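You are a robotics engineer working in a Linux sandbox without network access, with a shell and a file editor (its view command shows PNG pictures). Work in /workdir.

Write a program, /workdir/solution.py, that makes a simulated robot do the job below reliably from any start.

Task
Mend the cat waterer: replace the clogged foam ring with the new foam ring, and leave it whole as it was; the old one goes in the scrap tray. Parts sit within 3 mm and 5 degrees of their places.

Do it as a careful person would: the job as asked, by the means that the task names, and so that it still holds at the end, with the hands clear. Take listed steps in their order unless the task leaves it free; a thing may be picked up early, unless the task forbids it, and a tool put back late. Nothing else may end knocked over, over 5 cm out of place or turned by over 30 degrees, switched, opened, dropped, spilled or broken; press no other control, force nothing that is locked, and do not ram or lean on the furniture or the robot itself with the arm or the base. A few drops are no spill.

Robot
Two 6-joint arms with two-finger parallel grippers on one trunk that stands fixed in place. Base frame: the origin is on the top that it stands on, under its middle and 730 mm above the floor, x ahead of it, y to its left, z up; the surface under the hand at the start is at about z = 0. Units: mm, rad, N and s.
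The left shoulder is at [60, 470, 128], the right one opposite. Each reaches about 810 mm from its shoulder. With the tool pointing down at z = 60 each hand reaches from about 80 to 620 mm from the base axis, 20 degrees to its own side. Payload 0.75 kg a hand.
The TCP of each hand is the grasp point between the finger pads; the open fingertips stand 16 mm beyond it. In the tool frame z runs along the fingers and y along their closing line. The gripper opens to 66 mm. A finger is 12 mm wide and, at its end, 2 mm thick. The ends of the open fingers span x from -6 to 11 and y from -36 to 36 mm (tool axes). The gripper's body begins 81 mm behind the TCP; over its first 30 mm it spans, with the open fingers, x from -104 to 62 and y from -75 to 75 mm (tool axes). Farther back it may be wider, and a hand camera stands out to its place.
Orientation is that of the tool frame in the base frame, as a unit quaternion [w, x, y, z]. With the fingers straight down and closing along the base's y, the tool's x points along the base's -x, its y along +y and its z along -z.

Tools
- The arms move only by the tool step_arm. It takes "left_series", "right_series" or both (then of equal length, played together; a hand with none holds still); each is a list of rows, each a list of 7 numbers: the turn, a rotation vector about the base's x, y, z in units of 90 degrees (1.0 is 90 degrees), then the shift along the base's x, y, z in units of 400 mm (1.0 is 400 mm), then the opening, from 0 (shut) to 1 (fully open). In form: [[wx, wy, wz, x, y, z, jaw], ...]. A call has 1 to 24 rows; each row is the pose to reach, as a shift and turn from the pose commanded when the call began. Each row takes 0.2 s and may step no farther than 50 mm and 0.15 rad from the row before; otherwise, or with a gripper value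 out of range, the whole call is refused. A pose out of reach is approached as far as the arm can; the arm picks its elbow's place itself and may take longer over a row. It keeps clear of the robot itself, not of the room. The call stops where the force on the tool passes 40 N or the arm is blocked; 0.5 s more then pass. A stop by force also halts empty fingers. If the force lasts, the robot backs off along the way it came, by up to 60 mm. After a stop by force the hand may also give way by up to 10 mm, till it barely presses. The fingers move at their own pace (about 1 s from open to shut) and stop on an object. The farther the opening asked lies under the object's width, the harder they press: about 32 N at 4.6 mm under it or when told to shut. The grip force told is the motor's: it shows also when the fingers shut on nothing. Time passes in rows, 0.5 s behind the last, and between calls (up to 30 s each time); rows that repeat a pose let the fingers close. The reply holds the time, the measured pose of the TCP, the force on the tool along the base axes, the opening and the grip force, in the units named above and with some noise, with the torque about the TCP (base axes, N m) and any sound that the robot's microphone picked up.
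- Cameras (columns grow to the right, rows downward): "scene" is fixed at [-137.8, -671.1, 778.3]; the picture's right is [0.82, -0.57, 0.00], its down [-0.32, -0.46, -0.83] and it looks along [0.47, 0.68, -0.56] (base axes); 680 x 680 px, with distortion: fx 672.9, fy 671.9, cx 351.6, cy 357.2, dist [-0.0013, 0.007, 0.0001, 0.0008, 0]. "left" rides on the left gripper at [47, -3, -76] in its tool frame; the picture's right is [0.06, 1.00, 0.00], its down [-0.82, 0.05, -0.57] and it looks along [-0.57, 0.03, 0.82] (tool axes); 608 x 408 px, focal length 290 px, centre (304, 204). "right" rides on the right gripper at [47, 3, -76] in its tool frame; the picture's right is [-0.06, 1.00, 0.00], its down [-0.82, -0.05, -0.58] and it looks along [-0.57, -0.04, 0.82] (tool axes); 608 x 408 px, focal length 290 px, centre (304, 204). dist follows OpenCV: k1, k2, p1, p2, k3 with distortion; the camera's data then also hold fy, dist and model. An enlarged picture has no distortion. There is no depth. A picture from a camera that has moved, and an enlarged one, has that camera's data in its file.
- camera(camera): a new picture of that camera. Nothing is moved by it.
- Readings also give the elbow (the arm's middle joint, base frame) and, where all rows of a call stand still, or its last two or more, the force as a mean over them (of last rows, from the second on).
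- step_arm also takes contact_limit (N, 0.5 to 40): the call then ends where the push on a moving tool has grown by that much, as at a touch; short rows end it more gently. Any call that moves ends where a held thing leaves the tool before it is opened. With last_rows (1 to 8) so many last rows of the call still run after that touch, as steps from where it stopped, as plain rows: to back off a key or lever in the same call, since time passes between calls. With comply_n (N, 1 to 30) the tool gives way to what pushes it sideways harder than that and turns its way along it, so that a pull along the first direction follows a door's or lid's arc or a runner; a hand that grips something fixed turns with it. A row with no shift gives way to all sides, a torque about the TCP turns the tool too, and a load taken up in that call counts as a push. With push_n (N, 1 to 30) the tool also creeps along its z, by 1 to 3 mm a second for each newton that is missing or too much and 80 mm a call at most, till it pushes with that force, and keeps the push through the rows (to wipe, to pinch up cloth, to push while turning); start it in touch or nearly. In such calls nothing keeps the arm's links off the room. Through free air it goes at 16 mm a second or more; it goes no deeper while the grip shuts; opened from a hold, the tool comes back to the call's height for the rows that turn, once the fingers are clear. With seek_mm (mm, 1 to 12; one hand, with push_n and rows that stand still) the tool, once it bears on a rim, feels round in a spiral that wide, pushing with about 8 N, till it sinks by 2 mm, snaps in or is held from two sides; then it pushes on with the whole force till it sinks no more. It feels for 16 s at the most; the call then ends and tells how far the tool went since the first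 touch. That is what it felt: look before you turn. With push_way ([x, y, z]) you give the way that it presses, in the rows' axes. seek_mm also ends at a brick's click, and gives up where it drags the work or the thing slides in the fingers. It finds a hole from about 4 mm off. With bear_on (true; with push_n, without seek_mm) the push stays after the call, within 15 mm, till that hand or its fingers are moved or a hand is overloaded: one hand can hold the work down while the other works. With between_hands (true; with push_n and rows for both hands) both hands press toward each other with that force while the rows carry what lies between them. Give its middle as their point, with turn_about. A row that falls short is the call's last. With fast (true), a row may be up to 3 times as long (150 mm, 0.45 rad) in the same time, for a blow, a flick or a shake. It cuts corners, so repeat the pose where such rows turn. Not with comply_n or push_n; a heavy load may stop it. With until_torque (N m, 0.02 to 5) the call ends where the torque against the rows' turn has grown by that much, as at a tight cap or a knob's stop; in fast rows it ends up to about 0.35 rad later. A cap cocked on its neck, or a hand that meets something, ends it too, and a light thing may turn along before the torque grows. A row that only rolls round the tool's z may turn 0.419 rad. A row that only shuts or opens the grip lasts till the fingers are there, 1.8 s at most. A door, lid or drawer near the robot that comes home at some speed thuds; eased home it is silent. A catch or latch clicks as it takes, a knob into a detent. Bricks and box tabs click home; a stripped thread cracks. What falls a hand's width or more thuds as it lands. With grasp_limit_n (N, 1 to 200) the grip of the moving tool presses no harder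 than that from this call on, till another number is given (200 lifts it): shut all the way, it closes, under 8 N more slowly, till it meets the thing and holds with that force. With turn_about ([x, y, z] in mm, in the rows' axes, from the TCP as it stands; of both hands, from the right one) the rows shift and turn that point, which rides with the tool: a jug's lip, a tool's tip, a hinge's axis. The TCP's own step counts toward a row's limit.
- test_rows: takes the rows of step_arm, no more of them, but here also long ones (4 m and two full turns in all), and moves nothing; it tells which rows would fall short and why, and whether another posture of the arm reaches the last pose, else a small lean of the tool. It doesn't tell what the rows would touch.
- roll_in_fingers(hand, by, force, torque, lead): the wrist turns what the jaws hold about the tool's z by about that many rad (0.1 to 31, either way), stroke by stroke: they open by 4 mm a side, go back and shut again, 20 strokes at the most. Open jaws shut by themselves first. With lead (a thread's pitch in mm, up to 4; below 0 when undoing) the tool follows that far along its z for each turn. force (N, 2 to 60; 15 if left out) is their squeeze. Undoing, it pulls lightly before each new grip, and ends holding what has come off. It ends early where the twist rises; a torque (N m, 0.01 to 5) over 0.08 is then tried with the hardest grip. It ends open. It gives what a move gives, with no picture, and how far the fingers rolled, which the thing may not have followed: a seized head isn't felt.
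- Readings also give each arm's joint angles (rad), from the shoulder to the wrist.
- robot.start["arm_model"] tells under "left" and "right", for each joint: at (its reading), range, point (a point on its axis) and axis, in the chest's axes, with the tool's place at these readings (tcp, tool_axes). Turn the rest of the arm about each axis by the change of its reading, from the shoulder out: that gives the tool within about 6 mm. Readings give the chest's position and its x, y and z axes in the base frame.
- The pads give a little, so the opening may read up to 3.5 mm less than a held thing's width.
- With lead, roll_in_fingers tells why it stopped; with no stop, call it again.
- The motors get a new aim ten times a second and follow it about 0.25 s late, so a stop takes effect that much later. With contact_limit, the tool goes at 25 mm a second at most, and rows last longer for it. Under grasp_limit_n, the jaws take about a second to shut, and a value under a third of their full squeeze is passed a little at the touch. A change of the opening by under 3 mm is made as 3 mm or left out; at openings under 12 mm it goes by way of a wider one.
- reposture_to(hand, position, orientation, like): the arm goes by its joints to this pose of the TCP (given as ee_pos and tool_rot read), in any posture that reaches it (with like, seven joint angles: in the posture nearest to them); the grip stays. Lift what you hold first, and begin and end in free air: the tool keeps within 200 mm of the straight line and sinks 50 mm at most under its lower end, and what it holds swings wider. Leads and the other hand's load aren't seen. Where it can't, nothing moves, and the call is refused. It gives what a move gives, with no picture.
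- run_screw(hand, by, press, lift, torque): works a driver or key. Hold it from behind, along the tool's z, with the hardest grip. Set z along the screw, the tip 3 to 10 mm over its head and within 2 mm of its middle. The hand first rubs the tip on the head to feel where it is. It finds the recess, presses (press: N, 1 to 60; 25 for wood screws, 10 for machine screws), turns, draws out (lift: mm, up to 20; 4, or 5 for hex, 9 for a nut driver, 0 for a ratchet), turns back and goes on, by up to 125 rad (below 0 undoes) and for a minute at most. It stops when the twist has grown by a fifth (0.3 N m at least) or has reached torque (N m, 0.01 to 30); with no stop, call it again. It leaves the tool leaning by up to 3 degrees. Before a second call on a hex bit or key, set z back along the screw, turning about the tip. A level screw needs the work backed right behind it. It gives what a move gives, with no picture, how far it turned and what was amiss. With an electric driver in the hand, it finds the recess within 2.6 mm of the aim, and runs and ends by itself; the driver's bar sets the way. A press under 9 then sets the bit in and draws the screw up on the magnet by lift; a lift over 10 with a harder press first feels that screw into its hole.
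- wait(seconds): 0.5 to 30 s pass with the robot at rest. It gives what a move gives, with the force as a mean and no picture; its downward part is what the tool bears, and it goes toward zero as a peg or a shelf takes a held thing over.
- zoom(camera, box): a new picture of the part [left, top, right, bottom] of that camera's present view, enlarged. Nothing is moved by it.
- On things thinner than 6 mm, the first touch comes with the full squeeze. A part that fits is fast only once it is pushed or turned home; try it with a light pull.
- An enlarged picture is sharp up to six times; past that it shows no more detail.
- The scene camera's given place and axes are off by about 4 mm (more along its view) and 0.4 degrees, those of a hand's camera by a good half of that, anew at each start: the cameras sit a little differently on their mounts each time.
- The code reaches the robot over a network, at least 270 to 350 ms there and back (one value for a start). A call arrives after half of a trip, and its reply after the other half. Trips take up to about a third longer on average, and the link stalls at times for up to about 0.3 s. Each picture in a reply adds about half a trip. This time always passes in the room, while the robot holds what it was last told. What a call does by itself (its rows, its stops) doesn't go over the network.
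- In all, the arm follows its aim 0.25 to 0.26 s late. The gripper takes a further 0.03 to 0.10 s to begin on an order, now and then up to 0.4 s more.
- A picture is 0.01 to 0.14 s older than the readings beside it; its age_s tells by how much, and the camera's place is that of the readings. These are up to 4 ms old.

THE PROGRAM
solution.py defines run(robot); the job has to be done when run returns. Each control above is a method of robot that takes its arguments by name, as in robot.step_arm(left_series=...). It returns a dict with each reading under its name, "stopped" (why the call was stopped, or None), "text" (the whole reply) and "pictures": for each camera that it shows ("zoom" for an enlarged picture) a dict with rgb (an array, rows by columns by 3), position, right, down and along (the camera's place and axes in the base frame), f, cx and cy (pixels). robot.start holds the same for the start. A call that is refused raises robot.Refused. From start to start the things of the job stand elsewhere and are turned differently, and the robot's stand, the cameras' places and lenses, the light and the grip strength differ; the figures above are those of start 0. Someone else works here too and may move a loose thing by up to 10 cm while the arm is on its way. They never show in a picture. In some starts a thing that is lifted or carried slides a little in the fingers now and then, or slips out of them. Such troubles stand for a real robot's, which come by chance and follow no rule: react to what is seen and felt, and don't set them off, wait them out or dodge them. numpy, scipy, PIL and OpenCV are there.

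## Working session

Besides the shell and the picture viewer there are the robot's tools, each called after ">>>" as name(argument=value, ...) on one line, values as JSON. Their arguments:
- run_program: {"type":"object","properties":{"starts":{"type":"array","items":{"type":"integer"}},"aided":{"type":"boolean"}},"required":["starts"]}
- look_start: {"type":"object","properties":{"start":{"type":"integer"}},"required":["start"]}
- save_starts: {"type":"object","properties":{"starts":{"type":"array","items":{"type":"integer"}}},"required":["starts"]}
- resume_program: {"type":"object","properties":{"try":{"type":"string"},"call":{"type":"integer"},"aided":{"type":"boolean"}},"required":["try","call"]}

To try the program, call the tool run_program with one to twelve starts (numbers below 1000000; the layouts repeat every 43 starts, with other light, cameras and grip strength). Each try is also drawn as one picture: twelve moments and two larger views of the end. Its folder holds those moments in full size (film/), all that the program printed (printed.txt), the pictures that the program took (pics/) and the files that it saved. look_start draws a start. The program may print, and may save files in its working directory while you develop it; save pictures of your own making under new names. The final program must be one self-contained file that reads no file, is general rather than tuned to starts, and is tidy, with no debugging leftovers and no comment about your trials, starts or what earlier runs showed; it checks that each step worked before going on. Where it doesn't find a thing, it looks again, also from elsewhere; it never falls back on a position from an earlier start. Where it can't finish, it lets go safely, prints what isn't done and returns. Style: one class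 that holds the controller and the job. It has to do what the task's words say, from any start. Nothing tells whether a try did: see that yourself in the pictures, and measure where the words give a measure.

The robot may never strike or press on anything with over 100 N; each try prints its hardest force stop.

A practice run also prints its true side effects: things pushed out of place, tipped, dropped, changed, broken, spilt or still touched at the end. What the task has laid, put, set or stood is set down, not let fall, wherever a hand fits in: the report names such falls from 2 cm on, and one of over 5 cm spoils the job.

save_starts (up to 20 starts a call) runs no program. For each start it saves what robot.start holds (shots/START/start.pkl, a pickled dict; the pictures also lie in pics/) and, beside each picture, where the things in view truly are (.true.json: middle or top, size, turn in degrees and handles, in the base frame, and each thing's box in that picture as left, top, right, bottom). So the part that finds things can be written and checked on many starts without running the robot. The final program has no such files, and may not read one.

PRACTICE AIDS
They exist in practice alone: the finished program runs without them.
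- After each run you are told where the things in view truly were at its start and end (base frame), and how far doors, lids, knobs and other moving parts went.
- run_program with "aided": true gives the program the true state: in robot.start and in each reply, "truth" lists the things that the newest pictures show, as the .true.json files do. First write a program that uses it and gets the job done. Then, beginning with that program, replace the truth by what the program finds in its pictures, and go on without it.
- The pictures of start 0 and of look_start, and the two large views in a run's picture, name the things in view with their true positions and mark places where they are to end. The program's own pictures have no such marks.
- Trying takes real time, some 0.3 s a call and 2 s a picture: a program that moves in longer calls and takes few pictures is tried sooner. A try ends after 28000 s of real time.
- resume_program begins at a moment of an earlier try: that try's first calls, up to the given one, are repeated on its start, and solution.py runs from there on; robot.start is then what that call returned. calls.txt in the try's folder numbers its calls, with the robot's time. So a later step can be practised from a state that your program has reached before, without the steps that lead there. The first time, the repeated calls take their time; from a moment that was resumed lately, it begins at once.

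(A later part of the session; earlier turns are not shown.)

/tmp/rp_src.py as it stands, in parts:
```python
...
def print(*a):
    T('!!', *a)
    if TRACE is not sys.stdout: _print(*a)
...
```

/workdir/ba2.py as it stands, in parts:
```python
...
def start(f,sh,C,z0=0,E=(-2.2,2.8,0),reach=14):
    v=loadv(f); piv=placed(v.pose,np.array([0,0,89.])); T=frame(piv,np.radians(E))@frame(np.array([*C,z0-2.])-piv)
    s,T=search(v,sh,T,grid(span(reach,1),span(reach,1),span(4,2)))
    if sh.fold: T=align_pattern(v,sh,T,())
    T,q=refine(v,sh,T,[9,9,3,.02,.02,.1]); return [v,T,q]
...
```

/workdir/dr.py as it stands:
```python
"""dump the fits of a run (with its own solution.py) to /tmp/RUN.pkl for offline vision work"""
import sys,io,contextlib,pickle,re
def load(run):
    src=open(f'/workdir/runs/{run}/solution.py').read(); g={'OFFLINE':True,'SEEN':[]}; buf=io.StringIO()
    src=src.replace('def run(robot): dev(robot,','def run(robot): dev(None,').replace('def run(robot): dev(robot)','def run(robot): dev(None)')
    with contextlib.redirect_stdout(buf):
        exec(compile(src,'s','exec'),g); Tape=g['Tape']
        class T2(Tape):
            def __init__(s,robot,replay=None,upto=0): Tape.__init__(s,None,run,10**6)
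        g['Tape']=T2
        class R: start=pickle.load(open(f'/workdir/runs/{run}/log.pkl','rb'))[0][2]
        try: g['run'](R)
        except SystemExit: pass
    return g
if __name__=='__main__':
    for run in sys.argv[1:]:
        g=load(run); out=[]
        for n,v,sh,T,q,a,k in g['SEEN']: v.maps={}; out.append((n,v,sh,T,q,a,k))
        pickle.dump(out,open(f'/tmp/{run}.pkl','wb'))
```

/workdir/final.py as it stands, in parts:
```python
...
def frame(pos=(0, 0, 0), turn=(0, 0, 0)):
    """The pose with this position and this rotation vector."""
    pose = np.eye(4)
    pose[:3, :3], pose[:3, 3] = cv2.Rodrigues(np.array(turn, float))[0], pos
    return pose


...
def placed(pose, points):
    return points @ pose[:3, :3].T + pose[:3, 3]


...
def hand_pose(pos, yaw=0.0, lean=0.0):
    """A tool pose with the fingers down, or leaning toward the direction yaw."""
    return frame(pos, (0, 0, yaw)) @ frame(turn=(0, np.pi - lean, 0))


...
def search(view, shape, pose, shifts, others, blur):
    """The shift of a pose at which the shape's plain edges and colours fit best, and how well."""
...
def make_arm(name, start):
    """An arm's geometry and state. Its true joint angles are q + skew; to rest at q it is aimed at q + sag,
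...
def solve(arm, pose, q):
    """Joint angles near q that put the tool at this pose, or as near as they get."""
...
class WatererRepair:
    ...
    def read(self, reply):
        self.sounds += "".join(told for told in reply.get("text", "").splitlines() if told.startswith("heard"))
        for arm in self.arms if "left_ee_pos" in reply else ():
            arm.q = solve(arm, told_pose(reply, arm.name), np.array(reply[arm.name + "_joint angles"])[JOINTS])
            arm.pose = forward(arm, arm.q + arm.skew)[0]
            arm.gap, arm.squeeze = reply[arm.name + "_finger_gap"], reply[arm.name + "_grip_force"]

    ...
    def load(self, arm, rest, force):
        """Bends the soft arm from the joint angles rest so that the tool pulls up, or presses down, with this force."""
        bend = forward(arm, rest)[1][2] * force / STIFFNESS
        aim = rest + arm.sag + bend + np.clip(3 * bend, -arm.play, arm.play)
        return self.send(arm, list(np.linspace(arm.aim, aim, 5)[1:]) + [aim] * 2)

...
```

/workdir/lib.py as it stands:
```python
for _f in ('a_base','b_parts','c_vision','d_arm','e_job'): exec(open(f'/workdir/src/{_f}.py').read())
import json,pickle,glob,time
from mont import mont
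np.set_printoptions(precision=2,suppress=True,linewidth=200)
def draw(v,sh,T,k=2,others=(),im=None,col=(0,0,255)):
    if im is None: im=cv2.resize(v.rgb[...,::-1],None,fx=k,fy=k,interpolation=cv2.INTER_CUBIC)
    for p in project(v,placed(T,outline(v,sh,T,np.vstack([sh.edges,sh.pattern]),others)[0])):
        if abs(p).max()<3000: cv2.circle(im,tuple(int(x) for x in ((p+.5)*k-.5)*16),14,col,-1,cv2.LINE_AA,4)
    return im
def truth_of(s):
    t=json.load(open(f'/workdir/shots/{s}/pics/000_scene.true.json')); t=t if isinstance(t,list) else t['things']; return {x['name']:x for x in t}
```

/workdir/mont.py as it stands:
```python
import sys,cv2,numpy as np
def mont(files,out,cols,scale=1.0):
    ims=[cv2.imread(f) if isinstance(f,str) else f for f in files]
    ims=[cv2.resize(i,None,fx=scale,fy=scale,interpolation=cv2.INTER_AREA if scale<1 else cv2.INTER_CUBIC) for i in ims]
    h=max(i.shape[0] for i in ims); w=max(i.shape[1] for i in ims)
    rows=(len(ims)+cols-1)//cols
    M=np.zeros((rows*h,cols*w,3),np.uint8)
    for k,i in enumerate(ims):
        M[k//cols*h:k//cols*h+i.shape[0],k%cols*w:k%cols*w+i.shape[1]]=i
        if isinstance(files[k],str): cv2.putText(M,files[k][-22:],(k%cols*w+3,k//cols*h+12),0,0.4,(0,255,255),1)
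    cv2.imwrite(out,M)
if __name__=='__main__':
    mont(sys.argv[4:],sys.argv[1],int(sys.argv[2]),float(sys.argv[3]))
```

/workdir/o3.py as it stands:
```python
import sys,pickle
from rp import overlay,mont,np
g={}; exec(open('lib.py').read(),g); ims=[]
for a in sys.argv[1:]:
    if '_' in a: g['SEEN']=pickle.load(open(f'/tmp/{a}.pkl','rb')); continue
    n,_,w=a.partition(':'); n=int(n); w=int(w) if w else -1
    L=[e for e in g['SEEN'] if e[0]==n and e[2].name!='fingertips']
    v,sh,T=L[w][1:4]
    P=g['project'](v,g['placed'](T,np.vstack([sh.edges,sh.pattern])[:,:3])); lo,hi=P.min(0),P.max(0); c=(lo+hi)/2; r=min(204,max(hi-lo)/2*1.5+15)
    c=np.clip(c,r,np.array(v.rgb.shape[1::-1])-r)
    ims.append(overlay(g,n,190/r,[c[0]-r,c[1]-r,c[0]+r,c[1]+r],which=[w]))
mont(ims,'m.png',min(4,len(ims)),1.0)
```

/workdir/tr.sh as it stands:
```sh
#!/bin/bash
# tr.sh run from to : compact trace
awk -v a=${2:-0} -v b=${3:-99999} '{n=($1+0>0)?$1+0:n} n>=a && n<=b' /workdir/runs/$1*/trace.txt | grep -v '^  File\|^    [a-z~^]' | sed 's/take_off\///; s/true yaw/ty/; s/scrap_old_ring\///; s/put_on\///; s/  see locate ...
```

```bash
cd /workdir && for d in runs/02[5-9]_start*; do echo -n "$(basename $d): "; grep "pull_loose/load\|push_home/load" $d/trace.txt | sed 's/.*\(pull\|push\)_[a-z]*\/load *\[[^]]*\] F \[[^,]*, [^,]*, \([^]]*\)\] gap \([0-9]*\)[^ ]* [^ ]* *\(.*\)/\3:\2\4/; s/heard: /*/' | awk '{printf "%s ",$0}' | sed 's/\.[0-9]*//g'; echo; done; python3 dr.py 029_start27 >/dev/null 2>&1; python3 o3.py 029_start27 108 114 129 131:-1 135:0 137:0 139 146:0
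```

```text
025_start0: 51:-8 51:-16 51:-18 51:-18*pop 51:-20 51:-1*pop 14:-1 14:-1 14:20*snap 14:10 51:18 51:22*snap 51:8 
025_start1: 51:-3*pop 51:-2 14:-7 14:-12 14:-0*pop 14:11 14:20 14:21*snap 14:-2 51:15*snap 51:4 
025_start39: 51:-3*pop 51:-2 14:-15 14:-1*pop 14:10*snap 14:6 51:13 51:18*snap 51:-6 
025_start6: 51:-1*pop 51:-0 14:-9 14:-1*pop 14:20*snap 14:9 
026_start10: 51:-3*pop 51:-1 14:-2*pop 14:-1 14:-2 14:14*snap 14:5 51:12 51:17*snap 51:0 
026_start2: 51:-2*pop 51:-1 14:-8 14:-14 14:-14 14:-19 14:-1*pop 14:16 14:16*snap 14:4 
026_start3: 51:-10 51:-1*pop 14:-7*pop 14:-1 14:-1 14:4 14:13 14:17 14:22*snap 14:-9 51:16*snap 51:6 
026_start4: 51:-3*pop 51:-1 14:-7 14:-11 14:-16 14:-1*pop 14:9 14:17*snap 14:1 50:19*snap 50:7 
026_start5: 51:-8 51:-5*pop 51:-2 14:-17 14:-1*pop 14:5 14:13 14:19*snap 14:-8 50:15 50:21*snap 50:5 
026_start7: 51:-2*pop 51:-1 14:-7 14:-15 14:-1*pop 14:16 14:16*snap 14:4 51:15 51:17*snap 51:6 
026_start8: 51:-2*pop 51:-1 14:-8 14:-1*pop 14:21*snap 14:10 51:17*snap 51:8 
026_start9: 51:-3*pop 51:-1 14:-3*pop 14:-1 14:19*snap 14:9 
027_start0: 51:-18 51:-1*pop, pop 14:-2 14:-2 
027_start7: 51:-8 51:-13 51:-1*pop 
028_start11: 51:-7*pop 51:-7 51:-13 51:-16 51:-18 51:-1*pop 51:-1 51:-1 14:-3 14:-0 
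028_start12: 51:-7 51:-9*pop 
028_start13: 51:-3*pop 51:-1 14:-9 14:-0*pop 
028_start14: 51:-4*pop 51:-8 51:-14 51:-16 51:-21 51:-23 51:-0*pop 14:-2 14:-1 
029_start15: 51:-4*pop 51:-1 14:-16 14:-1*pop 14:16 14:17*snap 14:4 
029_start16: 51:-3*pop 51:-5 51:-1 14:-7 14:-12 14:-2*pop 14:7 14:15 14:20 14:25 14:1 0:13 0:16*snap 0:4 
029_start18: 51:-4*pop 51:-1 14:-5 14:-12 14:-1*pop 
029_start19: 51:-9 51:-2*pop 14:-3*pop 14:-1 14:17 14:15*snap 14:6 50:13 50:15*snap 50:4 
029_start20: 51:-3*pop 51:-0 14:-3*pop 14:-2 14:15*snap 14:5 
029_start21: 51:-10*pop 51:-1 14:-12 14:-3*pop 14:9 14:18*snap 14:2 51:3 51:9 51:-1 0:14 0:18*snap 0:7 
029_start22: 51:-3*pop 51:-1 14:-7 14:-14 14:-15 14:-2*pop 14:5 14:13 14:18 14:22*snap 14:-2 51:15*snap 51:1 
029_start23: 51:-10 51:-8*pop 51:-14 51:-17 51:-18 51:-2*pop 14:-2 14:-2 14:12 14:17 14:22*snap 14:0 51:18 51:17*snap 51:6 
029_start24: 51:-3*pop 51:-5 51:-1 14:-5 14:-10 14:-2*pop 14:10 14:18*snap 14:5 
029_start25: 51:-3*pop 51:-1 14:-6 14:-2*pop 14:17*snap 14:7 51:8 51:20*snap 51:5 
029_start26: 50:-4*pop 50:-1 14:-8 14:-16 14:-1*pop 14:18 14:21*snap 14:7 
029_start27: 51:-5*pop 51:-1 14:-17 14:-2*pop 
```

View /workdir/m.png

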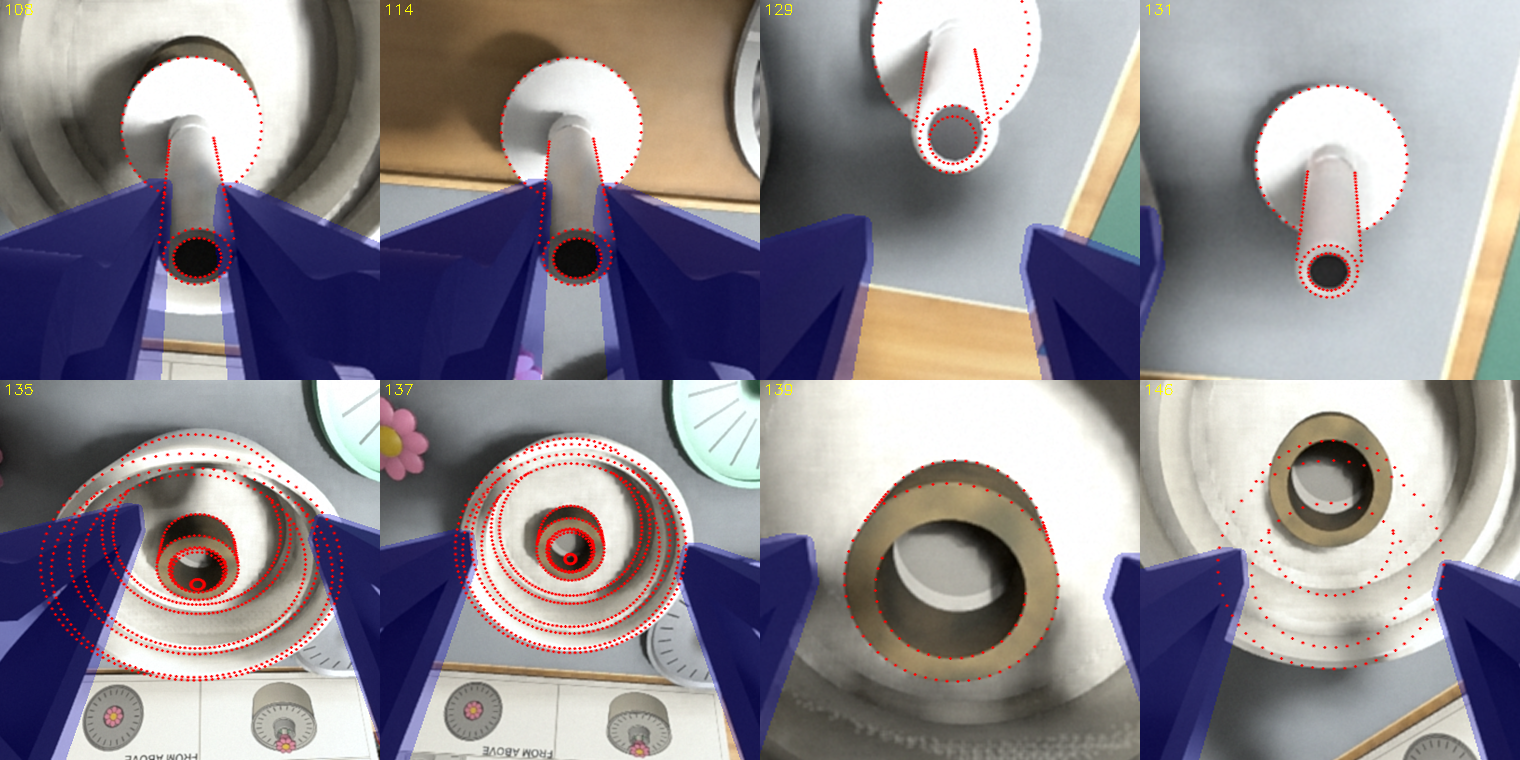

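```bash
cd /workdir && cat > rg.py <<'E'
import re,glob,sys
for d in sorted(sum((glob.glob(f'runs/{p}*') for p in sys.argv[1:]),[])):
    L=open(d+'/trace.txt').read().split('\n'); out=[];cur=None;last=''
    for i,l in enumerate(L):
        m=re.search(r'see \w+ (.*?) \[',l)
        if m and m[1]!='waterer': last=m[1]
        g=re.search(r'gap (\S+) (\S+)',l)
        if 'grasp/set_jaw' in l and 'foam' in last:
            cur=(cur or last[:3]+':')+(' %s/%s'%(g[1],g[2]) if float(g[1])<60 else ' |')
        elif cur and 'grasp/move' in l:
            cur+=' > %s/%s'%(g[1],g[2]); 
            if any('slipped' in x for x in L[i:i+5]): cur+=' SLIP'
            out.append(cur);cur=None
    print(d[5:],'  '.join(out))
E
python3 rg.py 025 026 028 029; grep -n "pinch\|squeeze" src/*.py | cut -c1-150
```

```text
025_start0 
025_start1 
025_start39 
025_start6 
026_start10 
026_start2 
026_start3 
026_start4 
026_start5 
026_start7 
026_start8 
026_start9 
028_start11 
028_start12 
028_start13 clo: 55.4/9.2 > 55.4/9.2  new: 52.8/0.8 > 52.8/0.2  new: | > 65.8/0.0 SLIP  new: 53.9/0.8 > 53.9/0.6  new: 52.8/1.3 > 52.5/0.3  new: 52.2/1.1 > 55.1/0.0 SLIP  new: 52.2/0.9 > 54.2/0.0 SLIP  new: 54.2/1.5 > 55.1/0.1 SLIP  new: 55.1/0.0 | 51.6/1.3 > 51.6/0.8
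028_start14 clo: 55.2/11.3 > 55.2/11.3  new: 52.4/0.8 > 52.4/1.0  new: | > 66.0/0.0 SLIP  new: 54.1/0.4 > 54.1/0.5  new: 52.9/0.1 | 51.1/1.5 > 52.4/1.5
029_start15 clo: 55.4/9.2 > 55.4/9.1  new: 52.9/0.6 > 52.9/0.9  new: 52.9/0.6 > 52.9/0.6
029_start16 clo: 55.4/9.4 > 55.4/8.7  new: 53.7/0.7 > 53.7/0.6  new: 52.8/0.8 > 52.8/0.6
029_start18 clo: 55.6/4.8 > 55.5/4.8
029_start19 clo: 55.4/6.7 > 55.4/6.7  new: 54.2/0.7 > 54.2/0.7  new: 53.9/0.7 > 53.9/0.3
029_start20 clo: 55.4/9.1 > 55.4/8.8  new: 54.0/0.2 | 53.4/0.2 | 51.2/1.4 > 51.2/0.8
029_start21 clo: 55.4/8.5 > 55.4/9.4  new: 52.2/1.0 > 55.1/0.0 SLIP  new: 54.2/0.3 | 53.1/0.3 | 52.2/0.7 > 52.2/1.0  new: 53.6/0.1 | 51.6/1.2 > 54.5/0.0 SLIP  new: 54.2/0.3 | 53.4/1.0 > 53.4/0.8
029_start22 clo: 55.5/6.9 > 55.5/6.3  new: 54.1/0.6 > 54.1/0.6
029_start23 clo: 55.2/9.7 > 55.2/8.8  new: 52.0/0.9 > 52.4/0.9  new: 54.4/0.9 > 54.0/0.8
029_start24 clo: 53.8/0.5 > 55.4/6.7  new: 54.1/0.6 > 54.1/0.9  new: 53.8/0.1 | 51.5/1.0 > 51.4/0.9
029_start25 clo: 55.4/9.6 > 55.4/9.4  new: 53.4/0.7 > 53.9/0.9  new: 53.9/1.7 > 53.9/1.1
029_start26 clo: 55.4/8.8 > 55.4/8.5  new: 52.7/1.1 > 52.4/0.5  new: 52.2/1.4 > 55.2/0.0 SLIP  new: 52.2/1.7 > 55.2/0.0 SLIP  new: 54.3/0.7 > 54.1/0.6
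029_start27 clo: 54.6/1.1 > 55.2/0.1 SLIP
src/b_parts.py:40:    plain = dict(pattern=np.zeros((0, 6)), fold=0, walls=[], tints=[], room=50, twist=0, opening=66, pinch=0,
src/b_parts.py:48:                     walls=[(28, 6, 36)], tints=tints, foot=6, top=38, grip=34, width=54, pinch=54,
src/e_job.py:40:            arm.gap, arm.squeeze = reply[arm.name + "_finger_gap"], reply[arm.name + "_grip_force"]
src/e_job.py:416:        self.set_jaw(arm, part.pinch)
src/e_job.py:418:            if arm.squeeze < 0.4:
src/e_job.py:420:                self.set_jaw(arm, max(0, part.pinch - tighter))
src/e_job.py:430:        if arm.squeeze < 0.4:
src/e_job.py:457:        shape = squashed(arm.holds, arm.gap, arm.held[1, :3]) if arm.holds.pinch else arm.holds
src/e_job.py:465:        if not self.gauge(arm) and arm.squeeze < 0.4:
src/e_job.py:544:        if part in self.push_fits or part.pinch:
```

```bash
cd /workdir && n=$(grep "passed its limit" runs/029_start20/trace.txt | head -1 | cut -d' ' -f1); ./tr.sh 029_start20 $((n-22)) $((n+8)) | grep -v "see waterer\|ref waterer" | cut -c1-135; echo; grep "steel top" runs/029_start16/trace.txt | cut -c1-120 | sed 's/  */ /g'
```

```text
217 L put_in/sits/find/travel [323.5 149.2 174.4] F [0.8, -0.2, 2.0] gap 66.0 0.0 
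218 see filter tray [362.2 149.9 8.9] [-0. 0.1 9. ] q 0.78 
219 L take/find/travel [211.8 280.7 133.3] F [0.1, 0.4, 1.3] gap 66.0 0.0 
220 see carbon filter [254. 280.4 -44.1] [0.1 0. 29.6] q 0.74 
221 L take/grasp/travel [254.8 284.2 81.6] F [-0.2, -0.7, 1.4] gap 66.0 0.1 
222 see carbon filter [253.9 279.9 -44.7] [0.1 0.1 29.6] q 0.70 
223 L take/grasp/settle [258.9 284.1 73.9] F [-1.0, 0.2, 0.8] gap 62.0 0.1 
224 L take/grasp/settle [256.4 280.2 80.6] F [0.4, 0.2, -2.0] gap 62.0 0.1 
225 L take/grasp/settle [257.8 279.2 75.7] F [-1.4, 0.5, 1.0] gap 62.0 0.0 
226 L take/grasp/settle [254.6 283.4 75.2] F [1.8, -1.8, -0.6] gap 62.0 0.0 
227 L take/grasp/lower [255.4 283.6 39.1] F [0.0, -0.6, 0.9] gap 62.0 0.0 
228 L take/grasp/settle [259.4 279.5 38.8] F [-1.8, 2.3, 0.8] gap 62.0 0.0 
229 L take/grasp/settle [257.1 280.3 39.9] F [2.3, -2.0, -1.9] gap 62.0 0.1 
230 L take/grasp/set_jaw [256.8 281.3 40.4] F [1.76, -1.81, -0.21] gap 40.4 31.5 
231 L take/grasp [261.9 276.1 176.3] F [-0.4, 0.0, -2.1] gap 40.4 31.1 
232 L put_in/insert/travel [366.8 153.6 168.8] F [-2.9, 2.6, -1.5] gap 40.4 31.0 
233 see carbon filter [364.1 153. 83.4] [0.5 0.3 29.1] q 0.64 
234 L put_in/insert/settle [364. 150.5 166.5] F [3.5, -2.9, 1.1] gap 40.4 30.1 
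235 L put_in/insert/settle [365.2 150.4 166.8] F [0.1, 0.1, -2.3] gap 40.4 31.0 
236 L put_in/insert/lower [364. 152.3 96. ] F [0.4, 0.2, 0.8] gap 40.4 30.8 
237 L put_in/insert/settle [366. 150.4 94.4] F [-3.9, 3.8, 0.2] gap 40.4 31.4 
238 L put_in/insert/settle [365.7 150.7 93.9] F [2.5, -2.9, 7.2] gap 40.4 30.6 
239 L put_in/insert/settle [364.9 151.6 93.2] F [0.1, 1.3, -1.8] gap 40.2 30.1 row 1: the force on the tool passed its limit at stops s
240 L put_in/insert/settle [366.5 153.8 96.2] F [-0.1, 0.4, -2.2] gap 40.2 30.5 stops so far: 1, the hardest at 40 N
241 L put_in/release/set_jaw [366.2 154.1 97.2] F [-1.92, 1.69, -1.48] gap 62.2 0.0 stops so far: 1, the hardest at 40 N
242 L put_in/release [369.3 155.2 141.7] F [-0.4, -0.3, -2.1] gap 62.2 0.1 stops so far: 1, the hardest at 40 N
243 L put_in/sits/find/travel [324.9 155.7 185.1] F [0.5, -0.4, 1.1] gap 66.0 0.0 stops so far: 1, the hardest at 40 N
244 see carbon filter [361.1 151.1 10.2] [0. -0.1 -26.6] q 0.75 
245 L put_in/press/travel [364.1 150.6 143.1] F [-0.2, -1.3, 2.3] gap 31.0 0.0 stops so far: 1, the hardest at 40 N
246 L put_in/press/settle [362.5 149.6 129.9] F [1.4, -1.0, 2.0] gap 31.0 0.1 stops so far: 1, the hardest at 40 N
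247 L put_in/press/lower [363.8 151.1 108.9] F [0.0, -0.7, 5.6] gap 31.2 0.5 row 9: touch

49 see locate steel top [353.8 199.2 9. ] [ 0.1 0. -0.5] q 0.82 
51 see locate steel top [354.1 199.3 8.9] [ 0.1 0.1 -0.5] q 0.83 
57 see locate steel top [448.8 369.1 -26.6] [-0.4 -0.4 0.2] q 0.81 
62 see locate steel top [449.8 364.8 -53.8] [ 0.1 0.1 -0.1] q 0.80 
264 see locate steel top [448.9 364.6 -54.3] [ 0.1 0.2 -0.1] q 0.82 
266 see locate steel top [449.5 364.8 -54.1] [ 0.1 0.2 -0.1] q 0.80 
274 see locate steel top [363.1 196.1 81.6] [-0.3 -1.4 -0.4] q 0.81 
287 see locate steel top [358.1 197. 9.1] [ 0.1 0. -0.6] q 0.83 
```

```bash
cd /workdir && ./tr.sh 029_start20 248 275 | grep -v "see waterer\|ref waterer\|settle" | sed 's/stops so far.*//' | cut -c1-135; echo;  ./tr.sh 029_start16 266 290 | cut -c1-120; ./tr.sh 029_start16 1 12 | grep "see waterer"| cut -c1-120
```

```text
248 L put_in/press/lower [363.3 152.3 108.9] F [-1.8, 1.1, -0.5] gap 31.0 0.1 row 2: touch
249 L put_in/press [366.1 148.6 142.2] F [0.3, 0.9, -1.7] gap 31.0 0.0 
250 L put_in/sits/find/travel [322.1 152.1 180.3] F [1.9, -1.0, 1.7] gap 66.0 0.0 
251 see carbon filter [360.5 151.3 10.1] [0.1 -0. -26.7] q 0.75 
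!! The carbon filter is not in its place.
252 L withdraw/set_jaw [322.1 152.1 180. ] F [1.19, -0.74, 1.39] gap 66.0 0.1 
253 L withdraw [322. 151.7 195.1] F [0.0, -0.5, -1.2] gap 66.0 0.0 
254 R withdraw/set_jaw [321.6 -187.2 249.9] F [1.1, 0.55, 0.71] gap 66.0 0.0 
255 R withdraw [322. -186.8 249.2] F [-2.8, -0.7, -1.1] gap 66.0 0.1 
256 L take/find/travel [319.5 150.4 186.1] F [-0.7, -0.2, 1.1] gap 66.0 0.1 
257 see carbon filter [360.7 151.3 10.2] [0. -0.1 -26.7] q 0.74 
258 L take/grasp/travel [363.9 150.2 137.8] F [0.5, -0.6, 1.6] gap 66.0 0.1 
259 see carbon filter [361.6 151.2 9.5] [-0.1 -0. -26.7] q 0.73 
261 L take/grasp/lower [361.7 151.6 92.4] F [0.9, -0.9, 2.1] gap 62.0 0.1 
263 L take/grasp/set_jaw [364.8 150.5 91.5] F [-1.44, 1.45, 0.01] gap 40.4 30.9 
264 L take/grasp [366.9 148.4 170.8] F [-0.3, 0.1, -2.1] gap 40.4 31.5 
266 L put_aside/stand_at/set_down/travel [416.5 669.8 71.2] F [0.4, 0.4, 1.7] gap 40.4 30.6 
267 see carbon filter [411.3 669.3 -12.3] [-1.3 1.5 -27. ] q 0.65 
268 L put_aside/stand_at/set_down [417.3 671.6 46.6] F [1.3, -0.1, 1.3] gap 40.4 30.5 
269 L put_aside/stand_at/set_down/lower [418.6 673.8 29.7] F [2.1, 0.8, 6.0] gap 40.4 31.0 row 8: touch
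270 L put_aside/stand_at/set_down/release/set_jaw [417. 673.1 29.8] F [0.92, 0.35, 1.29] gap 62.4 0.1 
271 L put_aside/stand_at/set_down/release [418.7 675.1 84.8] F [-0.4, -0.3, -1.9] gap 62.4 0.1 
272 see carbon filter [415.3 675.5 -52.2] [-0.1 -0.2 -26.6] q 0.70 
273 L find/travel [328.3 150.3 181. ] F [0.4, -0.5, 0.6] gap 66.0 0.0 
274 see filter tray [362.2 150.5 8.9] [-0. 0. 9.1] q 0.74 
275 L take/find/travel [372.8 672. 121.9] F [0.7, -0.8, 1.3] gap 66.0 0.0 

266 see steel top [449.5 364.8 -54.1] [0.1 0.2 -0.1] q 0.80 
267 L take/grasp/settle [452.7 363.8 77.8] F [0.9, -0.5, 2.3] gap 66.0 0.1 
268 L take/grasp/lower [451.8 363.5 42. ] F [0.7, -0.4, 1.8] gap 66.0 0.1 
269 L take/grasp/settle [453.8 363.3 42.6] F [-4.2, 1.2, -0.1] gap 66.0 0.0 
270 L take/grasp/settle [452.4 365.2 42.2] F [4.4, -0.9, -0.4] gap 66.0 0.0 
271 L take/grasp/set_jaw [452.2 365.2 42.4] F [3.73, -1.51, -0.2] gap 53.4 32.9 
272 L take/grasp [453.3 364.4 170. ] F [0.2, -0.7, -4.4] gap 53.4 32.7 
273 L put_in/insert/travel [363.6 196.8 177.9] F [-3.5, 2.4, -2.9] gap 53.4 32.7 
274 see steel top [363.1 196.1 81.6] [-0.3 -1.4 -0.4] q 0.81 
275 L put_in/insert/settle [361.6 196.4 171.2] F [0.2, 0.2, -0.1] gap 53.4 32.8 
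276 L put_in/insert/settle [360.1 198.3 168.1] F [-1.2, 0.9, -1.1] gap 53.4 32.7 
277 L put_in/insert/settle [359.1 197.9 167.9] F [-1.7, 1.2, -3.0] gap 53.4 32.9 
278 L put_in/insert/settle [360. 196.8 168.2] F [1.1, -0.8, -3.3] gap 53.4 32.7 
279 L put_in/insert/lower [359.3 199.2 107.1] F [-0.9, -1.5, 0.1] gap 53.4 33.0 
280 L put_in/insert/settle [360.8 196.7 105.1] F [-2.5, 2.9, 1.7] gap 53.4 33.3 
281 L put_in/insert/settle [360.3 196.9 105.1] F [-1.5, 0.2, 0.0] gap 53.4 32.7 
282 L put_in/insert/settle [360.3 196.9 105.1] F [-0.7, 1.1, -0.1] gap 53.4 32.6 
283 L put_in/insert/settle [360.8 197. 105.1] F [1.1, 0.9, 2.7] gap 53.4 32.9 
284 L put_in/release/set_jaw [360.8 197. 105.1] F [-1.06, 1.37, -0.49] gap 66.0 0.2 
285 L put_in/release [362. 195.9 159.9] F [0.5, 0.6, -1.4] gap 66.0 0.1 
286 L put_in/sits/find/travel [318.4 195.9 197.3] F [4.0, -3.4, 0.6] gap 66.0 0.1 
287 see waterer [358.3 196.9 9. ] [0. -0.1 -0.6] q 0.72 
287 ref waterer [357.8 197. 9. ] [0. -0.1 -0.6] q 0.60 
287 see steel top [358.1 197. 9.1] [0.1 0. -0.6] q 0.83 
288 L take/find/travel [229.3 73.7 120.7] F [0.8, -0.9, 2.3] gap 66.0 0.2 
289 see flower spout [266.6 71.1 -98.4] [0.1 -0.3 -0.8] q 0.77 
290 L take/grasp/travel [266.7 74.1 77.6] F [0.7, -1.1, 0.0] gap 66.0 0.0 
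1 see waterer [345.3 207.4 9. ] [0.1 -0. 2.4] q 0.54 
5 see waterer [368.1 199.6 13.4] [0.3 -2. -0.4] q 0.68 
7 see waterer [347.7 197.9 9.2] [-0.4 0.4 -0.2] q 0.62 
9 see waterer [356.6 200.9 8.9] [0.4 -0.4 -0.6] q 0.49 
11 see waterer [353.8 199.3 9.1] [0. 0.2 -0.2] q 0.77 
```

```bash
cd /workdir && ./tr.sh 029_start20 218 258 | grep "see \|ref " | cut -c1-100; python3 - <<'E'
import pickle,numpy as np
exec(open('/workdir/lib.py').read())
st=pickle.load(open('/workdir/shots/0/start.pkl','rb'))
arm=make_arm('left',st)
for e in np.arange(0.2,1.3,0.1):
    q=arm.zero.copy(); q[2]=e; q[3]=0;
    # wrist centre
    chain=np.eye(4); pts=[]
    for axis,point,angle in zip(arm.axes,arm.points,q-arm.zero):
        ax=chain[:3,:3]@axis; pts.append(placed(chain,point)); chain=frame(pts[-1],ax*angle)@frame(-pts[-1])@chain
    print(round(e,2),round(norm(pts[4]-pts[1]),1),end=' | ')
print(); print(arm.points, arm.tool[:3,3], norm(arm.tool[:3,3]-arm.points[4]))
q0=arm.zero.copy()
for z in (25,45,80,140,190,250):
    print(z,[ (d,round(solve(arm,hand_pose((60+d,470,z)),np.array([0,.6,1.3,0,1.2,0]))[2],2)) for d in (500,525,540,550,560,570,580,590)])
E
```

```text
218 see waterer [362.7 149.9 8.2] [0.1 0.1 8.9] q 0.68 
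218 ref waterer [363. 149.8 7.9] [0. 0. 9.] q 0.74 
218 see filter tray [362.2 149.9 8.9] [-0. 0.1 9. ] q 0.78 
220 see carbon filter [254. 280.4 -44.1] [0.1 0. 29.6] q 0.74 
222 see carbon filter [253.9 279.9 -44.7] [0.1 0.1 29.6] q 0.70 
233 see carbon filter [364.1 153. 83.4] [0.5 0.3 29.1] q 0.64 
244 see waterer [363.5 149.7 7.7] [0.1 0.1 -28.6] q 0.47 
244 ref waterer [363.6 149.5 7.8] [0. 0.1 -28.5] q 0.73 
244 see carbon filter [361.1 151.1 10.2] [0. -0.1 -26.6] q 0.75 
251 see waterer [360.8 151. 9.9] [-0.1 -0.1 -26.7] q 0.49 
251 ref waterer [363.2 149.8 8. ] [0. 0.1 -26.7] q 0.71 
251 see carbon filter [360.5 151.3 10.1] [0.1 -0. -26.7] q 0.75 
257 see waterer [360.9 151.1 9.9] [-0.2 -0.2 -26.7] q 0.49 
257 ref waterer [363.3 149.8 8. ] [-0. 0. -26.7] q 0.69 
257 see carbon filter [360.7 151.3 10.2] [0. -0.1 -26.7] q 0.74 
0.2 605.9 | 0.3 605.0 | 0.4 602.7 | 0.5 598.9 | 0.6 593.6 | 0.7 586.7 | 0.8 578.5 | 0.9 568.7 | 1.0 557.6 | 1.1 545.1 | 1.2 531.2 | 
[[ 60.  470.3  80.1]
 [ 60.  470.3 128.1]
 [ 34.4 488.4 432.4]
 [183.7 382.9 513.5]
 [258.3 330.2 554.1]
 [257.6 330.7 449.3]] [257.  331.3 354.3] 199.80725712546084
25 [(500, np.float64(1.34)), (525, np.float64(1.18)), (540, np.float64(1.07)), (550, np.float64(0.99)), (560, np.float64(0.9)), (570, np.float64(0.8)), (580, np.float64(0.68)), (590, np.float64(0.52))]
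45 [(500, np.float64(1.31)), (525, np.float64(1.15)), (540, np.float64(1.04)), (550, np.float64(0.96)), (560, np.float64(0.87)), (570, np.float64(0.76)), (580, np.float64(0.63)), (590, np.float64(0.44))]
80 [(500, np.float64(1.26)), (525, np.float64(1.09)), (540, np.float64(0.97)), (550, np.float64(0.88)), (560, np.float64(0.78)), (570, np.float64(0.66)), (580, np.float64(0.48)), (590, np.float64(0.35))]
140 [(500, np.float64(1.11)), (525, np.float64(0.92)), (540, np.float64(0.78)), (550, np.float64(0.66)), (560, np.float64(0.5)), (570, np.float64(0.28)), (580, np.float64(0.1)), (590, np.float64(0.1))]
190 [(500, np.float64(0.94)), (525, np.float64(0.7)), (540, np.float64(0.47)), (550, np.float64(0.24)), (560, np.float64(0.11)), (570, np.float64(0.1)), (580, np.float64(0.1)), (590, np.float64(0.1))]
250 [(500, np.float64(0.58)), (525, np.float64(0.46)), (540, np.float64(0.17)), (550, np.float64(0.15)), (560, np.float64(0.14)), (570, np.float64(0.12)), (580, np.float64(0.11)), (590, np.float64(0.1))]
```

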